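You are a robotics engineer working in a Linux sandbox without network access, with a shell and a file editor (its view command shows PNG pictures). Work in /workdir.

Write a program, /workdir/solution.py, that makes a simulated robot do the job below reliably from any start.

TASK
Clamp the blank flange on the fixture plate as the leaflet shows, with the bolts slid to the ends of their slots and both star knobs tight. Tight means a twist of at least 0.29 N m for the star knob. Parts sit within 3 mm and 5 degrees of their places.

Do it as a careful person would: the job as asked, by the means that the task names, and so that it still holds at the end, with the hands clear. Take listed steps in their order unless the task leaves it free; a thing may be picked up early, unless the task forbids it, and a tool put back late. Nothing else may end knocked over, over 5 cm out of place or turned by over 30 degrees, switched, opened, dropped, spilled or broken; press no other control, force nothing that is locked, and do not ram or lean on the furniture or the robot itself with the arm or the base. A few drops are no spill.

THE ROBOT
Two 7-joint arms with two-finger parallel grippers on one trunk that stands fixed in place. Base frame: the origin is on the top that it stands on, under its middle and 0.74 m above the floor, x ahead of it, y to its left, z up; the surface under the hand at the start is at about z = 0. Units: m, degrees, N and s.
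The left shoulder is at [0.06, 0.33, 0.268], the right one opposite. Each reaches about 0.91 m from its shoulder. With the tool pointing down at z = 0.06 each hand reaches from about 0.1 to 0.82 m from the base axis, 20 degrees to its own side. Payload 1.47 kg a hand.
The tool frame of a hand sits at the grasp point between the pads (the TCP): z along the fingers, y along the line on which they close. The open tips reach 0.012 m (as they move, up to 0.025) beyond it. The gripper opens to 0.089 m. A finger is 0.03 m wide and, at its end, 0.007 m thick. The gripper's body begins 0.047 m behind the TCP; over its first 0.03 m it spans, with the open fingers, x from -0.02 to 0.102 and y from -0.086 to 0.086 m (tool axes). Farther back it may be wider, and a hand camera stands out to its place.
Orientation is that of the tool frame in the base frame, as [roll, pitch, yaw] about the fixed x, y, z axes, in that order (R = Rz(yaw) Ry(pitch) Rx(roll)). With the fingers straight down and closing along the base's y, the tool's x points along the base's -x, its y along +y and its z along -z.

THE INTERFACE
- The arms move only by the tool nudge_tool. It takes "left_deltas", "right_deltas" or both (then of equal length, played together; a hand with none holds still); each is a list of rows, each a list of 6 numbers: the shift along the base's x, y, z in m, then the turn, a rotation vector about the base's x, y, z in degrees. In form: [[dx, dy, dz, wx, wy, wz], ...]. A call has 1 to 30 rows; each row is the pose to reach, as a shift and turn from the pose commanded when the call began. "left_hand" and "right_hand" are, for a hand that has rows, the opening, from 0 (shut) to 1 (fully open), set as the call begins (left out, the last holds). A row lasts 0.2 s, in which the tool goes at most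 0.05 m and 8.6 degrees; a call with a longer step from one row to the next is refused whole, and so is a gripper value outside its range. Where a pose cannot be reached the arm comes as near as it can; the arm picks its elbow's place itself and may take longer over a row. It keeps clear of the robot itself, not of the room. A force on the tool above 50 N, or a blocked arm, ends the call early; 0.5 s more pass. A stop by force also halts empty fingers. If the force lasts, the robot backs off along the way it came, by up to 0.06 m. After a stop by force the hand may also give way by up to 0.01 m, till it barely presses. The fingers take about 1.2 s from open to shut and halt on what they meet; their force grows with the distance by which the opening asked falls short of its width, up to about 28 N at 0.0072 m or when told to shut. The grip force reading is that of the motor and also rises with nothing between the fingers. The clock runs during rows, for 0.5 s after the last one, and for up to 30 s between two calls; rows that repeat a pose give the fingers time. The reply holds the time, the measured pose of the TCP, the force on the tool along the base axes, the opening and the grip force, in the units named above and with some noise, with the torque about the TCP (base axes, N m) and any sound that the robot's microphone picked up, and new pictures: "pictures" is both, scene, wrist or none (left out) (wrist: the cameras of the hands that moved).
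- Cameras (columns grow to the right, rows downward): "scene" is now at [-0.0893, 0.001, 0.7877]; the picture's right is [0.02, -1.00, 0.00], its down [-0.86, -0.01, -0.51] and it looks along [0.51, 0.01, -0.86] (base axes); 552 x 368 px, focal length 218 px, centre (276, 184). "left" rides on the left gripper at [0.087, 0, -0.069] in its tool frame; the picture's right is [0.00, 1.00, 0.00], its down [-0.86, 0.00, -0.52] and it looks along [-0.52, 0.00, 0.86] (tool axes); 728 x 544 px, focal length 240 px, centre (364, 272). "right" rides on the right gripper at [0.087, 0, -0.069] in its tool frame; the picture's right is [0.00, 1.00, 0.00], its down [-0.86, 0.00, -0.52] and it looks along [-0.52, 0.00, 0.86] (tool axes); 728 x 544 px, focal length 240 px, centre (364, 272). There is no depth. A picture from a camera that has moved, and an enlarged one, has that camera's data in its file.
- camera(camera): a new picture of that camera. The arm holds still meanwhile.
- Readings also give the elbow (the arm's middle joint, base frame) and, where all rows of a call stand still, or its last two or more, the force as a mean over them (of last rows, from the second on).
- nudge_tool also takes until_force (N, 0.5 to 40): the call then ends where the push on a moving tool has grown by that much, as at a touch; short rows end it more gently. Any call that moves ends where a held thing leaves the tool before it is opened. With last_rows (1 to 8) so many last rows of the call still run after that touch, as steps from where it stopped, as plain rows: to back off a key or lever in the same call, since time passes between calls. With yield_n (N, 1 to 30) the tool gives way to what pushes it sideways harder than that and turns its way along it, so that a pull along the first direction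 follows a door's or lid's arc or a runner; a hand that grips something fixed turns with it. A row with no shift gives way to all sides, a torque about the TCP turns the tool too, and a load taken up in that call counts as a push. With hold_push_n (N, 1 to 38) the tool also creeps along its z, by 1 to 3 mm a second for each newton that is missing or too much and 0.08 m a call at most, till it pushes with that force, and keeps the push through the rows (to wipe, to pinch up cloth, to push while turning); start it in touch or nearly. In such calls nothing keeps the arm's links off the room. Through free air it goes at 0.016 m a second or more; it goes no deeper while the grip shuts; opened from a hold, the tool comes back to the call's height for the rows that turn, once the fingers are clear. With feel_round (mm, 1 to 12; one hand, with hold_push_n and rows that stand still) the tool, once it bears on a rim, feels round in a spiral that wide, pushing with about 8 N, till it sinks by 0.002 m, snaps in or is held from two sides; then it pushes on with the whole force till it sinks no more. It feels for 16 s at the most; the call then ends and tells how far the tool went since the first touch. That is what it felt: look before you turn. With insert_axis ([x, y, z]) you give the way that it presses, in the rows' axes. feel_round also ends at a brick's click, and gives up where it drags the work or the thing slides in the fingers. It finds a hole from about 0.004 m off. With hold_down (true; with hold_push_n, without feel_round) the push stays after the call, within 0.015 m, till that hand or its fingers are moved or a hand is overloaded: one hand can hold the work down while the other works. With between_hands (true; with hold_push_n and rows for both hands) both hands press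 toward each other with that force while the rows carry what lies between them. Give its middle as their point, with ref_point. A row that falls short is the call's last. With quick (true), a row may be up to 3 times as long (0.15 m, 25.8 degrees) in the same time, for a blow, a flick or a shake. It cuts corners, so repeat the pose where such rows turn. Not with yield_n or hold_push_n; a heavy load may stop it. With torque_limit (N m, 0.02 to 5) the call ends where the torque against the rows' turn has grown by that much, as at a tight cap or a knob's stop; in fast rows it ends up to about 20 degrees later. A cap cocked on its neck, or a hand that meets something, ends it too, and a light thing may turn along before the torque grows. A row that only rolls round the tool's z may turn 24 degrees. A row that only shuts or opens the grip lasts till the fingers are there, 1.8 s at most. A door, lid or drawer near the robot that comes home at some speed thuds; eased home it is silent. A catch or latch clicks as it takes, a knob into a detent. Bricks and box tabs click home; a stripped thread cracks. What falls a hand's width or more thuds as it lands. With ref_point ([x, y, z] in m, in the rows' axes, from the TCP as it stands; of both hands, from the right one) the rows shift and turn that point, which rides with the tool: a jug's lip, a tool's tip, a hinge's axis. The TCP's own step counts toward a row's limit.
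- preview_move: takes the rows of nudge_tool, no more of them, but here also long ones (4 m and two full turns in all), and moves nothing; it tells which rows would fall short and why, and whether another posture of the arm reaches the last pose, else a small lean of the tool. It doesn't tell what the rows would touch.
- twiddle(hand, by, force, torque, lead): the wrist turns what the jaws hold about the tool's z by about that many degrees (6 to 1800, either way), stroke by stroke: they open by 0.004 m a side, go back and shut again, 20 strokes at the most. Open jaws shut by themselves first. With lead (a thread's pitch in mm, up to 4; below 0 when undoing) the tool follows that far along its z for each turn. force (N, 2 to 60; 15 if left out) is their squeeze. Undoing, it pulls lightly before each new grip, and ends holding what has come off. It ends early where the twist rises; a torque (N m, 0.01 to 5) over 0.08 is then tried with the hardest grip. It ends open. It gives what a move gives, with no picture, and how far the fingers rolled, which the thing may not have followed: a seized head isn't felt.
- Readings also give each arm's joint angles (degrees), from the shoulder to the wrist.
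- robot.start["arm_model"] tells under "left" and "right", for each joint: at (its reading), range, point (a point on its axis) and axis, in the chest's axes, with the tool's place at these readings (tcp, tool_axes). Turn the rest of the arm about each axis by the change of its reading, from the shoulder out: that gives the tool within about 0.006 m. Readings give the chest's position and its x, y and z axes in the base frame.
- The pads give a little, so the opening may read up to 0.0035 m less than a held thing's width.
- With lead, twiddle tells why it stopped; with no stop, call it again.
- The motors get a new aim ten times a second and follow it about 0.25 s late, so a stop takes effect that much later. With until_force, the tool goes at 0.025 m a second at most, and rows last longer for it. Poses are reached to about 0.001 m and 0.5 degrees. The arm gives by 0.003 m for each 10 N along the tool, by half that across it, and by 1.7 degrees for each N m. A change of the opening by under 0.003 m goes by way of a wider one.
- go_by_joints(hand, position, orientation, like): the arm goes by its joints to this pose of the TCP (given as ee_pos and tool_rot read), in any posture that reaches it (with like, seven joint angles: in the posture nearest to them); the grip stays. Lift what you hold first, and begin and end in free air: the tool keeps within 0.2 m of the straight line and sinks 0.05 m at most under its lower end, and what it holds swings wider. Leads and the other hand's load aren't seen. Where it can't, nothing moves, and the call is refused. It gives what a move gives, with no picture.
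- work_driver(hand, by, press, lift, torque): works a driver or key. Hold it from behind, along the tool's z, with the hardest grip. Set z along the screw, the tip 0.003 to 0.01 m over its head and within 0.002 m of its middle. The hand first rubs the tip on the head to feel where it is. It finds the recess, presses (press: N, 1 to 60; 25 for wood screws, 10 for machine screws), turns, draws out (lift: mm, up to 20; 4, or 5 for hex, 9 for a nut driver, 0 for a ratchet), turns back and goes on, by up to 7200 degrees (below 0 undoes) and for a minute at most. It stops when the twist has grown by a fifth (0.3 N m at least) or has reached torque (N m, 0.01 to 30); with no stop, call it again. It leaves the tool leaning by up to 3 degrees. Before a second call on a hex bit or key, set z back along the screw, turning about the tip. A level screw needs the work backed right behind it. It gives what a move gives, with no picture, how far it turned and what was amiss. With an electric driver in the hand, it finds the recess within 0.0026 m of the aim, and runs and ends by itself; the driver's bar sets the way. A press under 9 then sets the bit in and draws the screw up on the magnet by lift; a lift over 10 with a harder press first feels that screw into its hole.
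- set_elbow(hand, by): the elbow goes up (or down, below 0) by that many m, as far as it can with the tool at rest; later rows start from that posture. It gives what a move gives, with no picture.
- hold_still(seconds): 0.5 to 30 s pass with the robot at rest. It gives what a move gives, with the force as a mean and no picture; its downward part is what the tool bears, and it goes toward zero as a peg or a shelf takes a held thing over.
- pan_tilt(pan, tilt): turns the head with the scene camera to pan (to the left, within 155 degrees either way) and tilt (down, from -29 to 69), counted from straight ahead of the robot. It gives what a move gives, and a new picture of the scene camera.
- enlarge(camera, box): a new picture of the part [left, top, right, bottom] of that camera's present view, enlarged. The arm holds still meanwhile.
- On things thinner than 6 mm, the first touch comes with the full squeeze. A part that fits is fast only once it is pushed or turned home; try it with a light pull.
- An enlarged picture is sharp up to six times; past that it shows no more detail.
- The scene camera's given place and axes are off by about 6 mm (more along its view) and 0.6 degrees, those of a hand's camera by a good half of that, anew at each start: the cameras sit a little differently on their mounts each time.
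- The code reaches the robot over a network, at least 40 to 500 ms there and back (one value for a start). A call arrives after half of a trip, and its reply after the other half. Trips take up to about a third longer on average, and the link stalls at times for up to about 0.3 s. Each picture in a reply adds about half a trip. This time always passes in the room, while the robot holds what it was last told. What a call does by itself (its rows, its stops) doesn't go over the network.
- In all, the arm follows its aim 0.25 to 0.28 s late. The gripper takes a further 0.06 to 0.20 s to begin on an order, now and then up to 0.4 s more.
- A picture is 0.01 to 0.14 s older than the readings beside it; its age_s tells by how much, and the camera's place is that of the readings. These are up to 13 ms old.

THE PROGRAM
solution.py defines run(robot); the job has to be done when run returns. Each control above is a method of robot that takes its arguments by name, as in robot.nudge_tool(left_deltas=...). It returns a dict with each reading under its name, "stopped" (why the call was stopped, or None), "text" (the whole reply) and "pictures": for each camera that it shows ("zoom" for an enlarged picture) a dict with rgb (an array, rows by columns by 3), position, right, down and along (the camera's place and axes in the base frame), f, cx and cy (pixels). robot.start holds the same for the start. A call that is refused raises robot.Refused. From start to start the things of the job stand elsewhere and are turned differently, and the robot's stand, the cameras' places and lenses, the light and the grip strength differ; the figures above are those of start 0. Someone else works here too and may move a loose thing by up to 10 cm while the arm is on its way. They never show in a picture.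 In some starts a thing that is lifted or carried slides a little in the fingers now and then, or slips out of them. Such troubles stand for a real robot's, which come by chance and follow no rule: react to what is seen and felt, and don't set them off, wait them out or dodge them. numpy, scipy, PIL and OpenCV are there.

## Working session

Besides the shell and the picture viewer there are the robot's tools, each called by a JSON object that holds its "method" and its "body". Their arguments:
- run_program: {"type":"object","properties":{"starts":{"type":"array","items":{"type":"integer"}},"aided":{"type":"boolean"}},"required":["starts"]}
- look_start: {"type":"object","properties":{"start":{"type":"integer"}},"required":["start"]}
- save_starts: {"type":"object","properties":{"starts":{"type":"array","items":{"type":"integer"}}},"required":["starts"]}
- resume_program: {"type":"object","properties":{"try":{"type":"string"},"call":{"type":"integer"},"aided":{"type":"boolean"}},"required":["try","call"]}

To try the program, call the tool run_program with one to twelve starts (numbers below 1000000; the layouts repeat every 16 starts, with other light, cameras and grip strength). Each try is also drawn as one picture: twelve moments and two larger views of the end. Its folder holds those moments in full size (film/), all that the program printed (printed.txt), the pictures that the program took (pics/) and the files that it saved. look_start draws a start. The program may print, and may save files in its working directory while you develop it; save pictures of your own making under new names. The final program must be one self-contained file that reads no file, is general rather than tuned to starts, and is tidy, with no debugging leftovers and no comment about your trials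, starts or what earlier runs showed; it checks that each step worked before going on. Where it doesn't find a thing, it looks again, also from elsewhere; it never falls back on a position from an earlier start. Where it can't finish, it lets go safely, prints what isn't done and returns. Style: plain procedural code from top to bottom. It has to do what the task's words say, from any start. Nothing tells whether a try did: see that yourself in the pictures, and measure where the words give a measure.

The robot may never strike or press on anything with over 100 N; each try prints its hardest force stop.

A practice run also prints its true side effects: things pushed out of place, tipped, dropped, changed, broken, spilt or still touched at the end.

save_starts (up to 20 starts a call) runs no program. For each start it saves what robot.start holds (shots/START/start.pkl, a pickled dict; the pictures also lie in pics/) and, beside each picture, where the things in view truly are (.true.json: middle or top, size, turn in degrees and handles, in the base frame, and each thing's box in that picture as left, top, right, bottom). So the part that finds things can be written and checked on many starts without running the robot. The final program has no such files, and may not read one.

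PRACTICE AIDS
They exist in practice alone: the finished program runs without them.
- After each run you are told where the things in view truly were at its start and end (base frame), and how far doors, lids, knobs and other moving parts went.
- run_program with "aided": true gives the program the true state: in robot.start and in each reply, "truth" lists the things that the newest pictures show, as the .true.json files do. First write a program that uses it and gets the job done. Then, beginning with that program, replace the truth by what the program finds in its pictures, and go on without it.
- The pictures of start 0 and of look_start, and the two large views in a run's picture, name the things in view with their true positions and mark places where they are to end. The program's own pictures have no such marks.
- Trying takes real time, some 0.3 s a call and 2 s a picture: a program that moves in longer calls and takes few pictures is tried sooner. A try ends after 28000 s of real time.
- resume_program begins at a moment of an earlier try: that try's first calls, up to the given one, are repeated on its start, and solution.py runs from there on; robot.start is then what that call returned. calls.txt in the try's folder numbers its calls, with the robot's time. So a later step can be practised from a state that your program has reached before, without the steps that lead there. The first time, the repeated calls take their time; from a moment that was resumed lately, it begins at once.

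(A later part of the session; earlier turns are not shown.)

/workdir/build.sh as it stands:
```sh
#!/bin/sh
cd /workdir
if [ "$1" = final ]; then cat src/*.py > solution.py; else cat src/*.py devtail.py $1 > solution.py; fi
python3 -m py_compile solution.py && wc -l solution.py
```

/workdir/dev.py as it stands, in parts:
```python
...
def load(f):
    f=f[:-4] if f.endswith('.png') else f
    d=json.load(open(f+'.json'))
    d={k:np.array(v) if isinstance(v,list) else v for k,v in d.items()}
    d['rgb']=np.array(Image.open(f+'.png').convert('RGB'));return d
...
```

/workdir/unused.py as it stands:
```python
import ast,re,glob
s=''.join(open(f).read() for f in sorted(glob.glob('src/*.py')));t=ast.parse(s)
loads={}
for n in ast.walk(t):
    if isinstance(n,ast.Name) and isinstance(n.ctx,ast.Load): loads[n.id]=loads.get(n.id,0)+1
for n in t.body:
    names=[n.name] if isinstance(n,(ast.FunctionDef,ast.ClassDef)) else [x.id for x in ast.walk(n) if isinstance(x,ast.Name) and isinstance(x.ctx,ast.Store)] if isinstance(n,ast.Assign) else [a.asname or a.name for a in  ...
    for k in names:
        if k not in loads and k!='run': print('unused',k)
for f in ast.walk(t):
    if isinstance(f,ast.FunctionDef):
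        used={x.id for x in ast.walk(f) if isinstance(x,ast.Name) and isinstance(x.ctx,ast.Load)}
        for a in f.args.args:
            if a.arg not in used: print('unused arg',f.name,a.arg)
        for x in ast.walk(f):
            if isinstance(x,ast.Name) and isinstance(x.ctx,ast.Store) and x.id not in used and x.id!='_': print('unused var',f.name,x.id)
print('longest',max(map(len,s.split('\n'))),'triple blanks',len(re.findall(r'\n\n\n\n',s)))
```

{"method": "run_program", "body": {"starts": [4003,4002,4004,4007], "aided": true}}

```text
start 4003: the program ran to its end; ended at 982 s after 585 calls; force stops 0; side effects: none; picture: runs/037_start4003/film.png
truly, at the start (base frame, m): centring plug middle [0.155, 0.232, 0.023], turned -92.0 degrees; blank flange middle [0.402, 0.215, 0.016], turned -177.0 degrees; heel post middle [0.333, 0.379, 0.02], turned -75.0 degrees; slot bolt middle [0.106, -0.088, 0.039], turned -41.0 degrees; clamp strap middle [0.377, -0.437, 0.007], turned 45.0 degrees; thick washer middle [0.153, -0.338, 0.004], turned 96.0 degrees; heel post middle [0.163, 0.084, 0.02], turned -61.0 degrees; slot bolt middle [0.34, -0.35, 0.039], turned 41.0 degrees; clamp strap middle [0.226, -0.34, 0.007], turned 95.0 degrees; thick washer middle [0.195, -0.199, 0.004], turned -44.0 degrees; star knob middle [0.345, -0.271, 0.015], turned -93.0 degrees; leaflet middle [0.544, -0.087, 0.133], turned -87.0 degrees; pin holder middle [0.265, 0.27, 0.011], turned -90.0 degrees
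truly, at the end (base frame, m): centring plug middle [0.34, -0.03, 0.043], turned 116.0 degrees; blank flange middle [0.402, 0.215, 0.016], turned -177.0 degrees; heel post middle [0.34, 0.098, 0.042], turned 103.0 degrees; slot bolt middle [0.106, -0.088, 0.039], turned -41.0 degrees; clamp strap middle [0.377, -0.437, 0.007], turned 45.0 degrees; thick washer middle [0.153, -0.338, 0.004], turned 96.0 degrees; heel post middle [0.34, -0.158, 0.042], turned -145.0 degrees; slot bolt middle [0.34, 0.057, 0.051], turned 0.0 degrees; clamp strap middle [0.226, -0.34, 0.007], turned 95.0 degrees; thick washer middle [0.195, -0.199, 0.004], turned -44.0 degrees; star knob middle [0.151, -0.426, 0.015], turned 51.0 degrees; star knob middle [0.345, -0.271, 0.015], turned -93.0 degrees
laid bolt 0.001
fitted bolt
laid post 0.001
fitted post
laid post 0.001
fitted post
laid plug 0.001
fitted plug
The flange is clamped and both knobs are tight.
cpu 118 MB 373

start 4002: the program ran to its end; ended at 846 s after 450 calls; force stops 0; side effects: none; picture: runs/037_start4002/film.png
truly, at the start (base frame, m): centring plug middle [0.34, 0.403, 0.023], turned 103.0 degrees; blank flange middle [0.394, 0.532, 0.016], turned -1.0 degrees; heel post middle [0.145, 0.176, 0.02], turned -36.0 degrees; slot bolt middle [0.427, -0.168, 0.039], turned -138.0 degrees; clamp strap middle [0.258, -0.202, 0.007], turned 120.0 degrees; thick washer middle [0.352, -0.244, 0.004], turned -88.0 degrees; heel post middle [0.427, 0.306, 0.02], turned 123.0 degrees; slot bolt middle [0.148, -0.194, 0.039], turned -84.0 degrees; clamp strap middle [0.568, -0.147, 0.007], turned -172.0 degrees; thick washer middle [0.478, -0.164, 0.004], turned 28.0 degrees; star knob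 middle [0.388, -0.056, 0.015], turned 151.0 degrees; star knob middle [0.195, -0.329, 0.015], turned 96.0 degrees; pin holder middle [0.265, 0.47, 0.011], turned -90.0 degrees; leaflet middle [0.594, 0.191, 0.133], turned -92.0 degrees
truly, at the end (base frame, m): centring plug middle [0.34, 0.17, 0.043], turned -11.0 degrees; blank flange middle [0.394, 0.532, 0.016], turned -1.0 degrees; heel post middle [0.34, 0.042, 0.042], turned -169.0 degrees; slot bolt middle [0.34, 0.257, 0.051], turned -180.0 degrees; clamp strap middle [0.258, -0.202, 0.007], turned 120.0 degrees; thick washer middle [0.352, -0.244, 0.004], turned -88.0 degrees; heel post middle [0.34, 0.298, 0.042], turned 34.0 degrees; slot bolt middle [0.148, -0.194, 0.039], turned -84.0 degrees; clamp strap middle [0.568, -0.147, 0.007], turned -172.0 degrees; thick washer middle [0.478, -0.164, 0.004], turned 28.0 degrees; star knob middle [0.388, -0.056, 0.015], turned 151.0 degrees; star knob middle [0.195, -0.329, 0.015], turned 96.0 degrees; pin holder middle [0.265, 0.47, 0.011], turned -90.0 degrees
laid bolt 0.002
fitted bolt
could not lay post cannot lay
fitted post
laid post 0.002
fitted post
laid plug 0.011
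fitted plug
The flange is clamped and both knobs are tight.
cpu 92 MB 373

start 4004: the program ran to its end; ended at 782 s after 478 calls; force stops 0; side effects: none; picture: runs/037_start4004/film.png
truly, at the start (base frame, m): centring plug middle [0.163, 0.25, 0.023], turned 86.0 degrees; blank flange middle [0.561, 0.491, 0.016], turned -174.0 degrees; slot bolt middle [0.407, -0.108, 0.039], turned 110.0 degrees; clamp strap middle [0.18, 0.062, 0.007], turned -102.0 degrees; thick washer middle [0.388, -0.18, 0.004], turned 1.0 degrees; heel post middle [0.345, 0.413, 0.02], turned -29.0 degrees; slot bolt middle [0.422, -0.038, 0.039], turned -117.0 degrees; clamp strap middle [0.498, -0.098, 0.007], turned 5.0 degrees; thick washer middle [0.287, -0.233, 0.004], turned 75.0 degrees; star knob middle [0.15, -0.056, 0.015], turned -77.0 degrees; star knob middle [0.23, -0.079, 0.015], turned -42.0 degrees; leaflet middle [0.613, 0.164, 0.133], turned -92.0 degrees; pin holder middle [0.265, 0.47, 0.011], turned -90.0 degrees
truly, at the end (base frame, m): centring plug middle [0.34, 0.17, 0.043], turned 88.0 degrees; blank flange middle [0.561, 0.491, 0.016], turned -174.0 degrees; heel post middle [0.34, 0.042, 0.042], turned 169.0 degrees; slot bolt middle [0.34, 0.258, 0.051], turned -90.0 degrees; clamp strap middle [0.18, 0.062, 0.007], turned -102.0 degrees; thick washer middle [0.388, -0.18, 0.004], turned 1.0 degrees; heel post middle [0.34, 0.298, 0.042], turned -118.0 degrees; slot bolt middle [0.422, -0.038, 0.039], turned -117.0 degrees; clamp strap middle [0.498, -0.098, 0.007], turned 5.0 degrees; thick washer middle [0.287, -0.233, 0.004], turned 75.0 degrees; star knob middle [0.15, -0.056, 0.015], turned -77.0 degrees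; star knob middle [0.23, -0.079, 0.015], turned -42.0 degrees; pin holder middle [0.265, 0.47, 0.011], turned -90.0 degrees
laid bolt 0.001
fitted bolt
could not lay post the post is not where it was
fitted post
laid post 0.011
fitted post
laid plug 0.002
fitted plug
The flange is clamped and both knobs are tight.
cpu 80 MB 380

start 4007: the program ran to its end; ended at 973 s after 494 calls; force stops 0; side effects: none; picture: runs/037_start4007/film.png
truly, at the start (base frame, m): centring plug middle [0.101, 0.089, 0.023], turned -61.0 degrees; blank flange middle [0.437, 0.15, 0.016], turned -115.0 degrees; heel post middle [0.09, -0.107, 0.02], turned -10.0 degrees; slot bolt middle [0.447, -0.176, 0.039], turned 168.0 degrees; clamp strap middle [0.276, -0.774, 0.007], turned 117.0 degrees; thick washer middle [0.243, -0.453, 0.004], turned -70.0 degrees; heel post middle [0.169, -0.134, 0.02], turned -10.0 degrees; slot bolt middle [0.187, -0.269, 0.039], turned -7.0 degrees; clamp strap middle [0.33, -0.517, 0.007], turned 67.0 degrees; thick washer middle [0.176, -0.612, 0.004], turned 178.0 degrees; star knob middle [0.107, -0.473, 0.015], turned 35.0 degrees; star knob middle [0.307, -0.657, 0.015], turned -15.0 degrees; pin holder middle [0.265, 0.07, 0.011], turned -90.0 degrees; leaflet middle [0.6, -0.331, 0.133], turned -97.0 degrees
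truly, at the end (base frame, m): centring plug middle [0.34, -0.23, 0.043], turned 102.0 degrees; blank flange middle [0.437, 0.15, 0.016], turned -115.0 degrees; heel post middle [0.34, -0.358, 0.042], turned 124.0 degrees; slot bolt middle [0.34, -0.143, 0.051], turned 90.0 degrees; clamp strap middle [0.276, -0.774, 0.007], turned 117.0 degrees; thick washer middle [0.243, -0.453, 0.004], turned -70.0 degrees; heel post middle [0.34, -0.102, 0.042], turned 19.0 degrees; slot bolt middle [0.187, -0.269, 0.039], turned -7.0 degrees; clamp strap middle [0.33, -0.517, 0.007], turned 67.0 degrees; thick washer middle [0.176, -0.612, 0.004], turned 178.0 degrees; star knob middle [0.107, -0.473, 0.015], turned 35.0 degrees; star knob middle [0.307, -0.657, 0.015], turned -15.0 degrees
laid bolt 0.011
fitted bolt
could not lay post the post is not where it was
fitted post
laid post 0.002
fitted post
laid plug 0.011
the fingers meet something at the plug; trying again
fitted plug
The flange is clamped and both knobs are tight.
cpu 104 MB 385
```

```bash
cd /workdir; for d in 037_start4004 037_start4007 036_start4001; do echo == $d; grep -B7 "could not lay post the post is not" runs/$d/debug.txt | cut -c1-170; done; grep -h "take width 0.0[47]" runs/037*/debug.txt | cut -c1-40 | tr '\n' ' '
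```

```text
== 037_start4004
[187] nudge row [26.  -0.1  0.1] at [298.8 236.   86. ] F [ 0.7  0.8 -1.6] free True
[188] nudge row [26.   0.2 -0.5] at [324.8 235.9  85.7] F [-0.7  0.   0.2] free True
[189] nudge row [20.3  0.   0.1] at [342.  236.   86.1] F [-3.  -0.5 -0.5] free False
[192] measure_on_plate bolt score 0.44 [0.3398 0.2595 0.012 ] err [-0.2  1.5 -0. ] yaw 0.7 tilt 0.0/0
[192] check_seat [-0.5  2.1 -0. ]
[198] confirm True 1.13 moved [-0.  -0.2  0. ] err [ 0.4 -0.3 -0.6] yaw -0.2 tilt 0.0/0
[204] take raises Trouble the post is not where it was
[204] could not lay post the post is not where it was
== 037_start4007
[170] nudge row [26.   0.1  0.4] at [ 297.8 -122.7   85.7] F [-0.2  0.3 -3.7] free True
[171] nudge row [26.   0.1 -1.1] at [ 323.4 -122.7   85.4] F [-1.1 -0.3 -0.3] free True
[172] nudge row [21.2  0.  -0.1] at [ 341.9 -121.7   85.2] F [-0.2  0.3  0.7] free False
[175] measure_on_plate bolt score 0.48 [ 0.3399 -0.1457  0.012 ] err [-0.1 -2.7 -0. ] yaw -0.5 tilt 0.0/0
[175] check_seat [ 0.1 -2.8 -0. ]
[181] confirm False 0.01 moved [0. 0. 0.] err [-80.2  27.1  -0.6] yaw -0.3 tilt 0.0/0
[181] take raises Trouble the post is not where it was
[181] could not lay post the post is not where it was
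== 036_start4001
[95] push_to left [ 0.2 -0.4 -4.9] F [0.8 0.5 0.5] stop
[105] detect post(0.488,0.554,0) 0.50
[110] best_rest 1.04
[110] look_closer True post [0.4836 0.5471 0.0116] err [ 0.6  0.1 -0.4] yaw 0.4 tilt 90.0/90
[110] find_again last [0.4989 0.5327 0.0117]
[114] confirm False 0.01 moved [0. 0. 0.] err [  33.6 -104.9   -0.4] yaw 0.4 tilt 90.0/90
[114] take raises Trouble the post is not where it was
[114] could not lay post the post is not where it was
[90] take width 0.0775 z 0.0203 F [-1.7  [255] take width 0.0402 z 0.0296 F [ 0.  [286] take width 0.0401 z 0.0309 F [-0.6 [371] take width 0.0459 z 0.0297 F [0.2  [402] take width 0.0458 z 0.0289 F [-0.2 [91] take width 0.0775 z 0.0196 F [-2.4  [121] take width 0.078 z 0.0195 F [-1.   [365] take width 0.04 z 0.03 F [ 0.3 -0. [422] take width 0.0401 z 0.0303 F [-0.1 [508] take width 0.0475 z 0.0291 F [-0.5 [538] take width 0.0464 z 0.0302 F [-0.6 [99] take width 0.078 z 0.02 F [ 3.2 -1. [277] take width 0.0401 z 0.0306 F [-0.8 [307] take width 0.0401 z 0.0305 F [ 0.9 [402] take width 0.0462 z 0.0299 F [-0.1 [432] take width 0.0459 z 0.0284 F [-0.9 [96] take width 0.0775 z 0.0197 F [-3.2  [127] take width 0.0775 z 0.0199 F [-1.8 [275] take width 0.04 z 0.0296 F [-0.1   [306] take width 0.04 z 0.0301 F [-0.1   [401] take width 0.0457 z 0.0295 F [ 0.7 [444] take width 0.0457 z 0.0294 F [0.6  
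```

```bash
cd /workdir && python3 - <<'EOF'
import pickle, numpy as np
np.set_printoptions(precision=3, suppress=True, linewidth=220)
L=pickle.load(open('runs/037_start4004/log.pkl','rb'))
for i in range(193,215):
    n,kw,r=L[i]
    if 'refused' in r: print(i,n,r); continue
    T=[(t['centre'],t['tilt']) for t in r.get('truth') or [] if t['name']=='heel post'] if r.get('pictures') else ''
    print(i,n,{k:v for k,v in kw.items() if 'hand' in k}, r.get('left_ee_pos'), r.get('left_tool_rot'), r.get('left_contact_force'),r.get('left_gripper_width'), (r.get('stopped') or '')[:90],T)
EOF
sed -n '/could not lay post/,+14p' runs/037_start4004/debug.txt | cut -c1-170
```

```text
193 go_by_joints {'hand': 'left'} [0.341, 0.2102, 0.1576] [179.2, 45.1, -90.4] [-0.6, 0.1, 0.6] 0.0256  
194 nudge_tool {'left_hand': 0.42247191011235957} [0.3409, 0.2104, 0.1573] [179.1, 45.2, -90.4] [-0.2, -1.0, 0.1] 0.0379  
195 go_by_joints {'hand': 'left'} [0.4107, 0.4134, 0.1536] [179.9, 30.1, 0.3] [0.9, -1.2, 0.4] 0.0379  
196 go_by_joints {'hand': 'left'} [0.3929, 0.4132, 0.087] [179.9, 30.1, 0.3] [0.1, -0.1, 0.6] 0.0379  
197 preview_move {} None None None None  
198 enlarge {} None None None None  [([0.093, 0.408, 0.02], 0), ([0.345, 0.413, 0.02], 0)]
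199 nudge_tool {} [0.38, 0.4142, 0.0652] [179.9, 30.1, 0.8] [0.1, 0.6, 0.1] 0.0379  
200 nudge_tool {} [0.3665, 0.4129, 0.0396] [179.9, 30.1, 0.8] [-0.9, 0.6, -1.4] 0.0379  
201 nudge_tool {} [0.3635, 0.4126, 0.0346] [-179.5, 29.6, 1.1] [0.1, -0.1, -0.4] 0.0379  
202 nudge_tool {'left_hand': 0.0} [0.3637, 0.4127, 0.0347] [-179.5, 29.6, 1.1] [-0.2, 0.0, -1.1] 0.0001  
203 nudge_tool {'left_hand': 0.42247191011235957} [0.3637, 0.4127, 0.0347] [-179.5, 29.6, 1.1] [-0.3, -0.1, -1.2] 0.0377  
204 nudge_tool {} [0.3932, 0.4123, 0.0886] [179.9, 30.0, 0.7] [0.2, 0.0, -0.2] 0.0377  
205 go_by_joints {'hand': 'left'} [0.4082, 0.4126, 0.1444] [179.9, 29.9, 0.8] [-0.4, -1.1, 0.3] 0.0377  
206 nudge_tool {'left_hand': 1.0} [0.4081, 0.4126, 0.144] [179.9, 30.0, 0.8] [-0.9, -0.1, -0.1] 0.0888  
207 go_by_joints {'hand': 'left'} [0.3448, 0.4124, 0.1795] [180.0, 0.1, -43.8] [-0.1, -0.2, -0.3] 0.0888  
208 enlarge {} None None None None  [([0.093, 0.408, 0.02], 0), ([0.373, 0.462, 0.02], 0)]
209 go_by_joints {'hand': 'left'} [0.345, 0.4131, 0.1802] [180.0, 0.1, 76.3] [-1.1, 0.8, 0.6] 0.0888  
210 enlarge {} None None None None  [([0.093, 0.408, 0.02], 0), ([0.373, 0.462, 0.02], 0)]
211 go_by_joints {'hand': 'left'} [0.345, 0.4128, 0.18] [-180.0, 0.1, 16.2] [-0.5, -0.2, -0.3] 0.0888  
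212 enlarge {} None None None None  [([0.093, 0.408, 0.02], 0), ([0.373, 0.462, 0.02], 0)]
213 nudge_tool {'left_hand': 1.0} [0.345, 0.4129, 0.18] [180.0, 0.1, 16.3] [-1.0, -0.3, 0.3] 0.0888  
214 go_by_joints {'hand': 'left'} [0.3731, 0.4616, 0.1398] [179.9, -0.1, -37.1] [0.4, 0.7, -0.1] 0.0888  
[204] could not lay post the post is not where it was
[204] ===== post 1 t 347.9
[212] detect post(0.373,0.462,0) 1.28
[217] best_rest 1.67
[217] look_closer True post [0.3731 0.4617 0.0194] err [ 0.1 -0.3 -0.6] yaw 0.1 tilt 0.0/0
[217] find_again last [ 0.3454  0.4127 -0.    ]
[217] plan_step left cost 0.5 relay None width 0.024 open 0.038 to 0 at [ 0.3731  0.4617 -0.    ] pitch 0 yaw -60
[221] confirm True 1.59 moved [-0.1  0.6 -0. ] err [-0.   0.4 -0.6] yaw -0.0 tilt 0.0/0
[225] take width 0.0236 z 0.0422 F [0.2 0.  0.3]
[227] measure_hold change [-0.1 -0.1 -0.1] [-0.  0.  0.] err [ 0.4  0.6 -0.3] yaw -0.3 tilt 0.2/1
[231] measure_hold change [-0.  -0.1 -0. ] [0. 0. 0.] err [ 0.1 -0.2 -0.5] yaw -0.1 tilt 0.2/1
[234] push_to left [ -0.5  -0.2 -12.6] F [-0.1 -1.3 -1. ] stop
[235]    stop nudge_tool {'hold_push_n': 7, 'feel_round': 4, 'insert_axis': [0, 0, -1]} stopped in row 3 (left hand): it sank and bears again, or is held from two sides; 
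[235] lower True off [ 0.4 -0.7  0.2]
[238] measure_on_plate post score 0.89 [0.3395 0.2977 0.022 ] err [-0.5 -0.3 -0.6] yaw 0.3 tilt 0.0/0
```

```bash
cd /workdir && ./build.sh final && python3 unused.py; cp solution.py old/final_038.py; rm -rf old/src_038; cp -r src old/src_038; grep -n "open(\|pickle\|truth\|_p(" solution.py; md5sum solution.py
```

```text
1803 solution.py
unused _
unused _
longest 130 triple blanks 0
5f905d3769534cd3c029bbffa1ecdcc0  solution.py
```

{"method": "run_program", "body": {"starts": [6000,6001,6002,6003,6004,6005,6006,6007]}}

```text
start 6000: the program ran to its end; ended at 964 s after 602 calls; force stops 0; side effects: none; picture: runs/038_start6000/film.png
truly, at the start (base frame, m): centring plug middle [0.177, 0.086, 0.023], turned 138.0 degrees; blank flange middle [0.459, 0.442, 0.016], turned 14.0 degrees; heel post middle [0.369, 0.296, 0.02], turned -12.0 degrees; slot bolt middle [0.362, -0.402, 0.039], turned -164.0 degrees; clamp strap middle [0.513, -0.228, 0.007], turned 117.0 degrees; thick washer middle [0.429, -0.09, 0.004], turned -49.0 degrees; heel post middle [0.194, 0.296, 0.02], turned -94.0 degrees; slot bolt middle [0.377, -0.215, 0.039], turned 136.0 degrees; clamp strap middle [0.363, -0.321, 0.007], turned -175.0 degrees; thick washer middle [0.509, -0.327, 0.004], turned 34.0 degrees; star knob middle [0.17, -0.248, 0.015], turned 35.0 degrees; star knob middle [0.198, -0.332, 0.015], turned -132.0 degrees; leaflet middle [0.607, 0.069, 0.133], turned -95.0 degrees; pin holder middle [0.265, 0.37, 0.011], turned -90.0 degrees
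truly, at the end (base frame, m): centring plug middle [0.34, 0.07, 0.043], turned 166.0 degrees; blank flange middle [0.34, 0.071, 0.06], turned -49.0 degrees; heel post middle [0.34, 0.198, 0.042], turned -35.0 degrees; clamp strap middle [0.34, 0.166, 0.061], turned 90.0 degrees; heel post middle [0.34, -0.058, 0.042], turned -124.0 degrees; slot bolt middle [0.339, 0.157, 0.052], turned 177.0 degrees; clamp strap middle [0.34, -0.025, 0.061], turned -89.0 degrees; thick washer middle [0.34, 0.157, 0.072], turned 125.0 degrees; star knob middle [0.339, 0.157, 0.091], turned 9.0 degrees; star knob middle [0.34, -0.017, 0.091], turned 83.0 degrees
the knob is not where it was; trying again
The flange is clamped and both knobs are tight.

start 6001: the program ran to its end; ended at 790 s after 513 calls; force stops 0; side effects: none; picture: runs/038_start6001/film.png
truly, at the start (base frame, m): centring plug middle [0.209, 0.253, 0.023], turned -155.0 degrees; blank flange middle [0.092, 0.166, 0.016], turned -165.0 degrees; heel post middle [0.317, 0.424, 0.02], turned 14.0 degrees; slot bolt middle [0.159, -0.101, 0.039], turned 178.0 degrees; clamp strap middle [0.342, -0.191, 0.007], turned -143.0 degrees; thick washer middle [0.156, -0.019, 0.004], turned -170.0 degrees; heel post middle [0.302, 0.289, 0.02], turned 121.0 degrees; slot bolt middle [0.263, -0.157, 0.039], turned 85.0 degrees; clamp strap middle [0.092, 0.018, 0.007], turned -74.0 degrees; thick washer middle [0.179, -0.198, 0.004], turned 176.0 degrees; star knob middle [0.245, -0.296, 0.015], turned -90.0 degrees; star knob middle [0.237, -0.458, 0.015], turned -48.0 degrees; leaflet middle [0.557, 0.11, 0.133], turned -86.0 degrees; pin holder middle [0.215, 0.37, 0.011], turned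 -90.0 degrees
truly, at the end (base frame, m): centring plug middle [0.29, 0.07, 0.043], turned -117.0 degrees; blank flange middle [0.29, 0.07, 0.06], turned -133.0 degrees; heel post middle [0.29, 0.198, 0.042], turned -46.0 degrees; clamp strap middle [0.29, 0.166, 0.061], turned 89.0 degrees; thick washer middle [0.29, 0.157, 0.072], turned -171.0 degrees; heel post middle [0.29, -0.058, 0.042], turned 60.0 degrees; slot bolt middle [0.289, 0.157, 0.052], turned 87.0 degrees; clamp strap middle [0.29, -0.026, 0.061], turned -89.0 degrees; star knob middle [0.29, -0.017, 0.091], turned -101.0 degrees; star knob middle [0.289, 0.157, 0.091], turned 9.0 degrees
The flange is clamped and both knobs are tight.

start 6002: the program ran to its end; ended at 816 s after 512 calls; force stops 0; side effects: none; picture: runs/038_start6002/film.png
truly, at the start (base frame, m): centring plug middle [0.34, 0.403, 0.023], turned 103.0 degrees; blank flange middle [0.394, 0.532, 0.016], turned -1.0 degrees; heel post middle [0.145, 0.176, 0.02], turned -36.0 degrees; slot bolt middle [0.427, -0.168, 0.039], turned -138.0 degrees; clamp strap middle [0.258, -0.202, 0.007], turned 120.0 degrees; thick washer middle [0.352, -0.244, 0.004], turned -88.0 degrees; heel post middle [0.427, 0.306, 0.02], turned 123.0 degrees; slot bolt middle [0.148, -0.194, 0.039], turned -84.0 degrees; clamp strap middle [0.568, -0.147, 0.007], turned -172.0 degrees; thick washer middle [0.478, -0.164, 0.004], turned 28.0 degrees; star knob middle [0.388, -0.056, 0.015], turned 151.0 degrees; star knob middle [0.195, -0.329, 0.015], turned 96.0 degrees; leaflet middle [0.594, 0.191, 0.133], turned -92.0 degrees; pin holder middle [0.265, 0.47, 0.011], turned -90.0 degrees
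truly, at the end (base frame, m): centring plug middle [0.34, 0.17, 0.043], turned 72.0 degrees; blank flange middle [0.34, 0.17, 0.06], turned -60.0 degrees; heel post middle [0.34, 0.042, 0.042], turned 2.0 degrees; slot bolt middle [0.339, 0.257, 0.052], turned -3.0 degrees; clamp strap middle [0.34, 0.075, 0.061], turned -90.0 degrees; heel post middle [0.34, 0.298, 0.042], turned 36.0 degrees; clamp strap middle [0.34, 0.266, 0.061], turned 90.0 degrees; thick washer middle [0.34, 0.257, 0.072], turned 88.0 degrees; star knob middle [0.339, 0.257, 0.091], turned 67.0 degrees; star knob middle [0.339, 0.083, 0.091], turned 84.0 degrees
The flange is clamped and both knobs are tight.

start 6003: the program ran to its end; ended at 1103 s after 647 calls; force stops 0; side effects: none; picture: runs/038_start6003/film.png
truly, at the start (base frame, m): centring plug middle [0.155, 0.232, 0.023], turned -92.0 degrees; blank flange middle [0.402, 0.215, 0.016], turned -177.0 degrees; heel post middle [0.333, 0.379, 0.02], turned -75.0 degrees; slot bolt middle [0.106, -0.088, 0.039], turned -41.0 degrees; clamp strap middle [0.377, -0.437, 0.007], turned 45.0 degrees; thick washer middle [0.153, -0.338, 0.004], turned 96.0 degrees; heel post middle [0.163, 0.084, 0.02], turned -61.0 degrees; slot bolt middle [0.34, -0.35, 0.039], turned 41.0 degrees; clamp strap middle [0.226, -0.34, 0.007], turned 95.0 degrees; thick washer middle [0.195, -0.199, 0.004], turned -44.0 degrees; star knob middle [0.151, -0.426, 0.015], turned 51.0 degrees; star knob middle [0.345, -0.271, 0.015], turned -93.0 degrees; leaflet middle [0.544, -0.087, 0.133], turned -87.0 degrees; pin holder middle [0.265, 0.27, 0.011], turned -90.0 degrees
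truly, at the end (base frame, m): centring plug middle [0.34, -0.03, 0.043], turned -90.0 degrees; blank flange middle [0.34, -0.03, 0.06], turned 150.0 degrees; heel post middle [0.34, -0.158, 0.042], turned -134.0 degrees; slot bolt middle [0.34, -0.117, 0.052], turned -4.0 degrees; clamp strap middle [0.34, 0.065, 0.061], turned 89.0 degrees; heel post middle [0.34, 0.098, 0.042], turned -64.0 degrees; clamp strap middle [0.34, -0.126, 0.061], turned -90.0 degrees; thick washer middle [0.34, 0.057, 0.072], turned -15.0 degrees; star knob middle [0.339, 0.057, 0.091], turned 132.0 degrees; star knob middle [0.34, -0.117, 0.091], turned -50.0 degrees
the strap is not where it was; trying again
the strap has shifted; trying again
the knob is not where it was; trying again
the knob is not where it was; trying again
The flange is clamped and both knobs are tight.

start 6004: the program ran to its end; ended at 941 s after 513 calls; force stops 0; side effects: none; picture: runs/038_start6004/film.png
truly, at the start (base frame, m): centring plug middle [0.163, 0.25, 0.023], turned 86.0 degrees; blank flange middle [0.561, 0.491, 0.016], turned -174.0 degrees; slot bolt middle [0.407, -0.108, 0.039], turned 110.0 degrees; clamp strap middle [0.18, 0.062, 0.007], turned -102.0 degrees; thick washer middle [0.388, -0.18, 0.004], turned 1.0 degrees; heel post middle [0.345, 0.413, 0.02], turned -29.0 degrees; slot bolt middle [0.422, -0.038, 0.039], turned -117.0 degrees; clamp strap middle [0.498, -0.098, 0.007], turned 5.0 degrees; thick washer middle [0.287, -0.233, 0.004], turned 75.0 degrees; star knob middle [0.15, -0.056, 0.015], turned -77.0 degrees; star knob middle [0.23, -0.079, 0.015], turned -42.0 degrees; leaflet middle [0.613, 0.164, 0.133], turned -92.0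 degrees; pin holder middle [0.265, 0.47, 0.011], turned -90.0 degrees
truly, at the end (base frame, m): centring plug middle [0.34, 0.17, 0.043], turned 149.0 degrees; blank flange middle [0.34, 0.17, 0.06], turned 154.0 degrees; heel post middle [0.34, 0.042, 0.042], turned -99.0 degrees; slot bolt middle [0.339, 0.257, 0.052], turned 87.0 degrees; clamp strap middle [0.34, 0.265, 0.061], turned 90.0 degrees; thick washer middle [0.34, 0.257, 0.072], turned -25.0 degrees; heel post middle [0.34, 0.298, 0.042], turned -90.0 degrees; clamp strap middle [0.34, 0.074, 0.061], turned -90.0 degrees; star knob middle [0.339, 0.257, 0.091], turned -107.0 degrees; star knob middle [0.339, 0.083, 0.091], turned -109.0 degrees
the washer is not where it was; trying again
The flange is clamped and both knobs are tight.

start 6005: the program ran to its end; ended at 883 s after 487 calls; force stops 0; side effects: none; picture: runs/038_start6005/film.png
truly, at the start (base frame, m): centring plug middle [0.097, 0.226, 0.023], turned 45.0 degrees; blank flange middle [0.443, 0.401, 0.016], turned -21.0 degrees; heel post middle [0.328, 0.468, 0.02], turned -60.0 degrees; slot bolt middle [0.413, -0.141, 0.039], turned -79.0 degrees; clamp strap middle [0.273, -0.182, 0.007], turned -19.0 degrees; thick washer middle [0.081, -0.099, 0.004], turned 59.0 degrees; heel post middle [0.44, 0.122, 0.02], turned 4.0 degrees; slot bolt middle [0.189, 0.1, 0.039], turned -41.0 degrees; clamp strap middle [0.293, -0.421, 0.007], turned -122.0 degrees; thick washer middle [0.282, -0.325, 0.004], turned -81.0 degrees; star knob middle [0.495, -0.239, 0.015], turned 2.0 degrees; star knob middle [0.395, -0.301, 0.015], turned 90.0 degrees; leaflet middle [0.605, 0.078, 0.133], turned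 -91.0 degrees; pin holder middle [0.265, 0.37, 0.011], turned -90.0 degrees
truly, at the end (base frame, m): centring plug middle [0.34, 0.07, 0.043], turned 108.0 degrees; blank flange middle [0.34, 0.07, 0.06], turned -82.0 degrees; heel post middle [0.34, 0.198, 0.042], turned -148.0 degrees; slot bolt middle [0.339, 0.157, 0.052], turned -3.0 degrees; clamp strap middle [0.339, -0.026, 0.061], turned -90.0 degrees; thick washer middle [0.34, 0.157, 0.072], turned 58.0 degrees; heel post middle [0.34, -0.058, 0.042], turned 125.0 degrees; slot bolt middle [0.339, -0.017, 0.052], turned -94.0 degrees; clamp strap middle [0.34, 0.165, 0.061], turned 89.0 degrees; star knob middle [0.339, 0.157, 0.091], turned 5.0 degrees; star knob middle [0.339, -0.017, 0.091], turned 13.0 degrees
the strap is not where it was; trying again
The flange is clamped and both knobs are tight.

start 6006: the program ran to its end; ended at 845 s after 458 calls; force stops 0; side effects: none; picture: runs/038_start6006/film.png
truly, at the start (base frame, m): centring plug middle [0.418, 0.507, 0.023], turned 1.0 degrees; blank flange middle [0.445, 0.381, 0.016], turned -89.0 degrees; heel post middle [0.195, 0.174, 0.02], turned -94.0 degrees; slot bolt middle [0.149, -0.199, 0.039], turned 57.0 degrees; clamp strap middle [0.34, -0.318, 0.007], turned -172.0 degrees; thick washer middle [0.478, -0.235, 0.004], turned 49.0 degrees; heel post middle [0.189, 0.31, 0.02], turned 14.0 degrees; slot bolt middle [0.239, 0.025, 0.039], turned 109.0 degrees; clamp strap middle [0.438, -0.128, 0.007], turned 120.0 degrees; thick washer middle [0.226, -0.124, 0.004], turned 56.0 degrees; star knob middle [0.424, -0.38, 0.015], turned 176.0 degrees; star knob middle [0.123, -0.078, 0.015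], turned -128.0 degrees; leaflet middle [0.6, 0.044, 0.133], turned -90.0 degrees; pin holder middle [0.265, 0.37, 0.011], turned -90.0 degrees
truly, at the end (base frame, m): centring plug middle [0.34, 0.07, 0.043], turned -60.0 degrees; blank flange middle [0.34, 0.07, 0.06], turned -121.0 degrees; heel post middle [0.34, 0.198, 0.042], turned -5.0 degrees; clamp strap middle [0.339, -0.025, 0.061], turned -90.0 degrees; thick washer middle [0.339, 0.157, 0.072], turned 138.0 degrees; heel post middle [0.34, -0.058, 0.042], turned 105.0 degrees; slot bolt middle [0.339, 0.157, 0.052], turned 87.0 degrees; clamp strap middle [0.339, 0.165, 0.061], turned 90.0 degrees; star knob middle [0.339, 0.157, 0.091], turned -170.0 degrees; star knob middle [0.34, -0.017, 0.091], turned 142.0 degrees
The flange is clamped and both knobs are tight.

start 6007: the program ran to its end; ended at 814 s after 552 calls; force stops 0; side effects: none; picture: runs/038_start6007/film.png
truly, at the start (base frame, m): centring plug middle [0.101, 0.089, 0.023], turned -61.0 degrees; blank flange middle [0.437, 0.15, 0.016], turned -115.0 degrees; heel post middle [0.09, -0.107, 0.02], turned -10.0 degrees; slot bolt middle [0.447, -0.176, 0.039], turned 168.0 degrees; clamp strap middle [0.276, -0.774, 0.007], turned 117.0 degrees; thick washer middle [0.243, -0.453, 0.004], turned -70.0 degrees; heel post middle [0.169, -0.134, 0.02], turned -10.0 degrees; slot bolt middle [0.187, -0.269, 0.039], turned -7.0 degrees; clamp strap middle [0.33, -0.517, 0.007], turned 67.0 degrees; thick washer middle [0.176, -0.612, 0.004], turned 178.0 degrees; star knob middle [0.107, -0.473, 0.015], turned 35.0 degrees; star knob middle [0.307, -0.657, 0.015], turned -15.0 degrees;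 pin holder middle [0.265, 0.07, 0.011], turned -90.0 degrees; leaflet middle [0.6, -0.331, 0.133], turned -97.0 degrees
truly, at the end (base frame, m): centring plug middle [0.34, -0.23, 0.043], turned -31.0 degrees; blank flange middle [0.34, -0.23, 0.06], turned -146.0 degrees; heel post middle [0.34, -0.358, 0.042], turned 169.0 degrees; slot bolt middle [0.34, -0.143, 0.052], turned -93.0 degrees; clamp strap middle [0.34, -0.134, 0.061], turned 90.0 degrees; thick washer middle [0.34, -0.317, 0.072], turned 76.0 degrees; heel post middle [0.34, -0.102, 0.042], turned 20.0 degrees; clamp strap middle [0.34, -0.326, 0.061], turned -90.0 degrees; thick washer middle [0.34, -0.143, 0.072], turned -34.0 degrees; star knob middle [0.34, -0.317, 0.091], turned 84.0 degrees; star knob middle [0.34, -0.143, 0.091], turned 8.0 degrees
the strap is not where it was; trying again
the washer is not where it was; trying again
The flange is clamped and both knobs are tight.
```

{"method": "run_program", "body": {"starts": [6008,6009,6010,6011,6012,6013,6014,6015]}}

```text
start 6008: the program ran to its end; ended at 840 s after 470 calls; force stops 0; side effects: none; picture: runs/039_start6008/film.png
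truly, at the start (base frame, m): centring plug middle [0.259, 0.585, 0.023], turned -177.0 degrees; blank flange middle [0.48, 0.427, 0.016], turned -89.0 degrees; heel post middle [0.446, 0.106, 0.02], turned 174.0 degrees; slot bolt middle [0.094, 0.073, 0.039], turned 107.0 degrees; clamp strap middle [0.257, -0.24, 0.007], turned 91.0 degrees; thick washer middle [0.224, -0.002, 0.004], turned 147.0 degrees; heel post middle [0.182, 0.254, 0.02], turned 156.0 degrees; slot bolt middle [0.404, -0.052, 0.039], turned -34.0 degrees; clamp strap middle [0.081, -0.18, 0.007], turned -147.0 degrees; thick washer middle [0.165, -0.174, 0.004], turned -30.0 degrees; star knob middle [0.241, -0.097, 0.015], turned -68.0 degrees; star knob middle [0.383, -0.131, 0.015], turned -147.0 degrees; leaflet middle [0.596, 0.083, 0.133], turned -94.0 degrees; pin holder middle [0.265, 0.42, 0.011], turned -90.0 degrees
truly, at the end (base frame, m): centring plug middle [0.34, 0.12, 0.043], turned 92.0 degrees; blank flange middle [0.34, 0.12, 0.06], turned -119.0 degrees; heel post middle [0.34, 0.248, 0.042], turned -66.0 degrees; slot bolt middle [0.339, 0.033, 0.052], turned 86.0 degrees; clamp strap middle [0.339, 0.216, 0.061], turned 89.0 degrees; thick washer middle [0.339, 0.207, 0.072], turned -126.0 degrees; heel post middle [0.34, -0.008, 0.042], turned -85.0 degrees; slot bolt middle [0.339, 0.207, 0.052], turned -93.0 degrees; clamp strap middle [0.34, 0.024, 0.061], turned -90.0 degrees; star knob middle [0.339, 0.207, 0.091], turned -105.0 degrees; star knob middle [0.339, 0.033, 0.091], turned 139.0 degrees; pin holder middle [0.265, 0.42, 0.011], turned -90.0 degrees
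The flange is clamped and both knobs are tight.

start 6009: the program ran to its end; ended at 844 s after 528 calls; force stops 0; side effects: none; picture: runs/039_start6009/film.png
truly, at the start (base frame, m): centring plug middle [0.419, 0.308, 0.023], turned -3.0 degrees; blank flange middle [0.514, 0.445, 0.016], turned 58.0 degrees; heel post middle [0.362, 0.311, 0.02], turned 148.0 degrees; slot bolt middle [0.177, 0.091, 0.039], turned -64.0 degrees; clamp strap middle [0.11, -0.207, 0.007], turned 13.0 degrees; thick washer middle [0.176, -0.317, 0.004], turned -67.0 degrees; heel post middle [0.202, 0.02, 0.02], turned 36.0 degrees; slot bolt middle [0.327, -0.409, 0.039], turned 84.0 degrees; clamp strap middle [0.34, -0.178, 0.007], turned 106.0 degrees; thick washer middle [0.243, -0.104, 0.004], turned 91.0 degrees; star knob middle [0.399, -0.291, 0.015], turned 115.0 degrees; star knob middle [0.592, -0.224, 0.015], turned 12.0 degrees; pin holder middle [0.265, 0.37, 0.011], turned -90.0 degrees; leaflet middle [0.618, 0.114, 0.133], turned -89.0 degrees
truly, at the end (base frame, m): centring plug middle [0.34, 0.07, 0.043], turned -38.0 degrees; blank flange middle [0.34, 0.07, 0.06], turned 1.0 degrees; heel post middle [0.34, -0.058, 0.042], turned 86.0 degrees; slot bolt middle [0.339, -0.017, 0.052], turned -94.0 degrees; clamp strap middle [0.34, -0.026, 0.061], turned -89.0 degrees; heel post middle [0.34, 0.198, 0.042], turned 74.0 degrees; clamp strap middle [0.34, 0.166, 0.061], turned 90.0 degrees; thick washer middle [0.34, 0.157, 0.072], turned 121.0 degrees; star knob middle [0.339, -0.017, 0.091], turned 84.0 degrees; star knob middle [0.339, 0.157, 0.091], turned 12.0 degrees
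the strap is not where it was; trying again
the washer is not where it was; trying again
The flange is clamped and both knobs are tight.

start 6010: the program ran to its end; ended at 766 s after 482 calls; force stops 0; side effects: none; picture: runs/039_start6010/film.png
truly, at the start (base frame, m): centring plug middle [0.132, -0.154, 0.023], turned -134.0 degrees; blank flange middle [0.387, 0.003, 0.016], turned -178.0 degrees; heel post middle [0.243, -0.07, 0.02], turned -71.0 degrees; slot bolt middle [0.257, -0.447, 0.039], turned -81.0 degrees; clamp strap middle [0.261, -0.727, 0.007], turned -97.0 degrees; thick washer middle [0.391, -0.454, 0.004], turned -35.0 degrees; heel post middle [0.433, 0.161, 0.02], turned 18.0 degrees; slot bolt middle [0.155, -0.437, 0.039], turned -65.0 degrees; clamp strap middle [0.069, -0.628, 0.007], turned -79.0 degrees; thick washer middle [0.361, -0.592, 0.004], turned -28.0 degrees; star knob middle [0.442, -0.701, 0.015], turned 168.0 degrees; star knob middle [0.479, -0.514, 0.015], turned 158.0 degrees; leaflet middle [0.588, -0.172, 0.133], turned -85.0 degrees; pin holder middle [0.265, 0.07, 0.011], turned -90.0 degrees
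truly, at the end (base frame, m): centring plug middle [0.34, -0.23, 0.043], turned 171.0 degrees; blank flange middle [0.34, -0.23, 0.06], turned 150.0 degrees; heel post middle [0.34, -0.102, 0.042], turned -162.0 degrees; slot bolt middle [0.34, -0.143, 0.052], turned -3.0 degrees; clamp strap middle [0.339, -0.326, 0.061], turned -89.0 degrees; thick washer middle [0.34, -0.143, 0.072], turned 80.0 degrees; heel post middle [0.34, -0.358, 0.042], turned -72.0 degrees; clamp strap middle [0.34, -0.135, 0.061], turned 91.0 degrees; thick washer middle [0.34, -0.317, 0.072], turned 96.0 degrees; star knob middle [0.34, -0.317, 0.091], turned -158.0 degrees; star knob middle [0.34, -0.143, 0.091], turned 125.0 degrees
The flange is clamped and both knobs are tight.

start 6011: the program ran to its end; ended at 957 s after 604 calls; force stops 0; side effects: none; picture: runs/039_start6011/film.png
truly, at the start (base frame, m): centring plug middle [0.167, 0.214, 0.023], turned 99.0 degrees; blank flange middle [0.393, 0.309, 0.016], turned 74.0 degrees; heel post middle [0.34, 0.171, 0.02], turned 52.0 degrees; slot bolt middle [0.167, 0.003, 0.039], turned -111.0 degrees; clamp strap middle [0.18, -0.495, 0.007], turned 83.0 degrees; thick washer middle [0.501, -0.471, 0.004], turned -56.0 degrees; heel post middle [0.212, 0.158, 0.02], turned -66.0 degrees; slot bolt middle [0.399, -0.265, 0.039], turned -8.0 degrees; clamp strap middle [0.265, -0.489, 0.007], turned -58.0 degrees; thick washer middle [0.443, -0.181, 0.004], turned -47.0 degrees; star knob middle [0.276, -0.225, 0.015], turned 134.0 degrees; star knob middle [0.196, -0.367, 0.015], turned 61.0 degrees; leaflet middle [0.591, -0.075, 0.133], turned -86.0 degrees; pin holder middle [0.265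, 0.27, 0.011], turned -90.0 degrees
truly, at the end (base frame, m): centring plug middle [0.34, -0.03, 0.043], turned 98.0 degrees; blank flange middle [0.34, -0.03, 0.06], turned 14.0 degrees; heel post middle [0.34, -0.158, 0.042], turned -155.0 degrees; slot bolt middle [0.339, 0.057, 0.052], turned -93.0 degrees; clamp strap middle [0.34, -0.126, 0.061], turned -90.0 degrees; thick washer middle [0.34, 0.057, 0.072], turned 62.0 degrees; heel post middle [0.34, 0.098, 0.042], turned -64.0 degrees; clamp strap middle [0.34, 0.065, 0.061], turned 89.0 degrees; star knob middle [0.339, 0.057, 0.091], turned 69.0 degrees; star knob middle [0.34, -0.117, 0.091], turned 18.0 degrees
the post is not where it was; trying again
the post is not where it was; trying again
the knob is not where it was; trying again
The flange is clamped and both knobs are tight.

start 6012: the program ran to its end; ended at 883 s after 486 calls; force stops 0; side effects: none; picture: runs/039_start6012/film.png
truly, at the start (base frame, m): centring plug middle [0.126, 0.22, 0.023], turned 159.0 degrees; blank flange middle [0.486, 0.336, 0.016], turned 162.0 degrees; heel post middle [0.221, 0.14, 0.02], turned -107.0 degrees; slot bolt middle [0.222, 0.013, 0.039], turned 49.0 degrees; clamp strap middle [0.22, -0.22, 0.007], turned 61.0 degrees; thick washer middle [0.409, -0.406, 0.004], turned -115.0 degrees; heel post middle [0.339, 0.336, 0.02], turned -83.0 degrees; slot bolt middle [0.121, -0.048, 0.039], turned -18.0 degrees; clamp strap middle [0.361, -0.527, 0.007], turned -67.0 degrees; thick washer middle [0.248, -0.474, 0.004], turned 33.0 degrees; star knob middle [0.206, -0.066, 0.015], turned 165.0 degrees; star knob middle [0.285, -0.314, 0.015], turned 164.0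 degrees; leaflet middle [0.563, -0.132, 0.133], turned -106.0 degrees; pin holder middle [0.265, 0.27, 0.011], turned -90.0 degrees
truly, at the end (base frame, m): centring plug middle [0.34, -0.03, 0.043], turned -132.0 degrees; blank flange middle [0.34, -0.03, 0.06], turned 103.0 degrees; heel post middle [0.34, -0.158, 0.042], turned -106.0 degrees; slot bolt middle [0.339, -0.117, 0.052], turned 86.0 degrees; clamp strap middle [0.339, -0.126, 0.061], turned -90.0 degrees; thick washer middle [0.34, 0.057, 0.072], turned -26.0 degrees; heel post middle [0.34, 0.098, 0.042], turned -143.0 degrees; slot bolt middle [0.339, 0.057, 0.052], turned -4.0 degrees; clamp strap middle [0.34, 0.065, 0.061], turned 90.0 degrees; star knob middle [0.339, 0.057, 0.091], turned 62.0 degrees; star knob middle [0.339, -0.117, 0.091], turned 144.0 degrees
the knob is not where it was; trying again
The flange is clamped and both knobs are tight.

start 6013: the program ran to its end; ended at 954 s after 560 calls; force stops 0; side effects: none; picture: runs/039_start6013/film.png
truly, at the start (base frame, m): centring plug middle [0.225, 0.123, 0.023], turned -17.0 degrees; blank flange middle [0.422, 0.434, 0.016], turned -46.0 degrees; heel post middle [0.266, 0.251, 0.02], turned 3.0 degrees; slot bolt middle [0.097, -0.183, 0.039], turned -67.0 degrees; clamp strap middle [0.189, 0.013, 0.007], turned -50.0 degrees; thick washer middle [0.354, -0.172, 0.004], turned -108.0 degrees; heel post middle [0.418, 0.293, 0.02], turned 137.0 degrees; slot bolt middle [0.341, -0.223, 0.039], turned -165.0 degrees; clamp strap middle [0.496, -0.304, 0.007], turned -180.0 degrees; thick washer middle [0.166, -0.318, 0.004], turned 73.0 degrees; star knob middle [0.225, -0.171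, 0.015], turned 162.0 degrees; star knob middle [0.249, -0.42, 0.015], turned 80.0 degrees; leaflet middle [0.59, 0.059, 0.133], turned -96.0 degrees; pin holder middle [0.265, 0.37, 0.011], turned -90.0 degrees
truly, at the end (base frame, m): centring plug middle [0.34, 0.07, 0.043], turned -49.0 degrees; blank flange middle [0.34, 0.07, 0.06], turned -106.0 degrees; heel post middle [0.34, -0.058, 0.042], turned 34.0 degrees; clamp strap middle [0.34, 0.165, 0.061], turned 90.0 degrees; thick washer middle [0.34, 0.157, 0.072], turned -49.0 degrees; heel post middle [0.34, 0.198, 0.042], turned 107.0 degrees; slot bolt middle [0.339, 0.157, 0.052], turned -93.0 degrees; clamp strap middle [0.34, -0.026, 0.061], turned -90.0 degrees; star knob middle [0.339, -0.017, 0.091], turned 121.0 degrees; star knob middle [0.339, 0.157, 0.091], turned 127.0 degrees
the knob is not where it was; trying again
The flange is clamped and both knobs are tight.

start 6014: the program ran to its end; ended at 845 s after 566 calls; force stops 0; side effects: none; picture: runs/039_start6014/film.png
truly, at the start (base frame, m): centring plug middle [0.174, 0.095, 0.023], turned -125.0 degrees; blank flange middle [0.508, 0.38, 0.016], turned -95.0 degrees; heel post middle [0.406, 0.475, 0.02], turned 162.0 degrees; slot bolt middle [0.41, -0.262, 0.039], turned -175.0 degrees; clamp strap middle [0.381, -0.175, 0.007], turned 43.0 degrees; thick washer middle [0.212, -0.061, 0.004], turned 172.0 degrees; heel post middle [0.495, 0.271, 0.02], turned 20.0 degrees; slot bolt middle [0.154, -0.315, 0.039], turned -70.0 degrees; clamp strap middle [0.126, -0.002, 0.007], turned 70.0 degrees; thick washer middle [0.231, -0.309, 0.004], turned -161.0 degrees; star knob middle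 [0.197, -0.137, 0.015], turned -109.0 degrees; star knob middle [0.507, -0.289, 0.015], turned 50.0 degrees; leaflet middle [0.6, 0.008, 0.133], turned -90.0 degrees; pin holder middle [0.265, 0.37, 0.011], turned -90.0 degrees
truly, at the end (base frame, m): centring plug middle [0.34, 0.07, 0.043], turned -98.0 degrees; blank flange middle [0.34, 0.07, 0.06], turned -124.0 degrees; heel post middle [0.34, -0.058, 0.042], turned 73.0 degrees; slot bolt middle [0.339, 0.157, 0.052], turned -93.0 degrees; clamp strap middle [0.34, -0.026, 0.061], turned -90.0 degrees; thick washer middle [0.34, 0.157, 0.072], turned 143.0 degrees; heel post middle [0.34, 0.198, 0.042], turned -40.0 degrees; clamp strap middle [0.34, 0.165, 0.061], turned 90.0 degrees; star knob middle [0.339, -0.017, 0.091], turned 133.0 degrees; star knob middle [0.339, 0.157, 0.091], turned 54.0 degrees
the bolt does not go into its place; trying again
the bolt has shifted; trying again
The flange is clamped and both knobs are tight.

start 6015: the program ran to its end; ended at 757 s after 489 calls; force stops 0; side effects: none; picture: runs/039_start6015/film.png
truly, at the start (base frame, m): centring plug middle [0.255, 0.441, 0.023], turned 64.0 degrees; blank flange middle [0.484, 0.31, 0.016], turned 166.0 degrees; heel post middle [0.323, 0.21, 0.02], turned 5.0 degrees; slot bolt middle [0.158, -0.117, 0.039], turned 54.0 degrees; thick washer middle [0.131, -0.224, 0.004], turned -163.0 degrees; heel post middle [0.119, 0.17, 0.02], turned 114.0 degrees; slot bolt middle [0.222, -0.283, 0.039], turned 174.0 degrees; clamp strap middle [0.294, -0.444, 0.007], turned 24.0 degrees; thick washer middle [0.225, -0.232, 0.004], turned 8.0 degrees; star knob middle [0.405, -0.251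, 0.015], turned 67.0 degrees; star knob middle [0.337, -0.352, 0.015], turned 43.0 degrees; leaflet middle [0.57, -0.098, 0.133], turned -95.0 degrees; pin holder middle [0.265, 0.27, 0.011], turned -90.0 degrees
truly, at the end (base frame, m): centring plug middle [0.34, -0.03, 0.043], turned -26.0 degrees; blank flange middle [0.34, -0.03, 0.06], turned 105.0 degrees; heel post middle [0.34, 0.098, 0.042], turned 34.0 degrees; slot bolt middle [0.339, 0.057, 0.052], turned 87.0 degrees; clamp strap middle [0.34, -0.126, 0.061], turned -89.0 degrees; heel post middle [0.34, -0.158, 0.042], turned -95.0 degrees; clamp strap middle [0.34, 0.066, 0.061], turned 89.0 degrees; thick washer middle [0.34, 0.057, 0.072], turned 36.0 degrees; star knob middle [0.34, -0.117, 0.091], turned -44.0 degrees; star knob middle [0.339, 0.057, 0.091], turned 67.0 degrees
The flange is clamped and both knobs are tight.
```

```bash
cd /workdir; md5sum solution.py; ls runs/038_start6000/film; python3 - <<'EOF'
import glob
from PIL import Image, ImageDraw
D=sorted(glob.glob('runs/03[89]_start*'))
S=Image.new('RGB',(4*440,4*330))
for i,d in enumerate(D):
    F=sorted(glob.glob(d+'/pics/*zoom.png'),key=lambda f:int(f.split('/')[-1].split('_')[0]))
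    im=Image.open(F[-1]).convert('RGB').resize((440,330));ImageDraw.Draw(im).text((3,3),d[-4:],fill=(255,255,0));S.paste(im,(i%4*440,i//4*330))
S.save('pics/a.png')
S=Image.new('RGB',(4*480,4*300))
for i,d in enumerate(D):
    F=sorted(glob.glob(d+'/film/*'))
    F=[f for f in F if f.split('/')[-1][0].isdigit()]
    im=Image.open(F[-1]).convert('RGB');w,h=im.size
    im=im.crop((int(w*.25),int(h*.22),int(w*.78),int(h*.72))).resize((480,300),Image.LANCZOS);ImageDraw.Draw(im).text((3,3),d[-4:],fill=(255,0,0));S.paste(im,(i%4*480,i//4*300))
S.save('pics/b.png')
EOF
```

```text
5f905d3769534cd3c029bbffa1ecdcc0  solution.py
00_0s.png
01_37s.png
02_61s.png
03_111s.png
04_159s.png
05_230s.png
06_288s.png
07_416s.png
08_572s.png
09_742s.png
10_826s.png
11_964s.png
```

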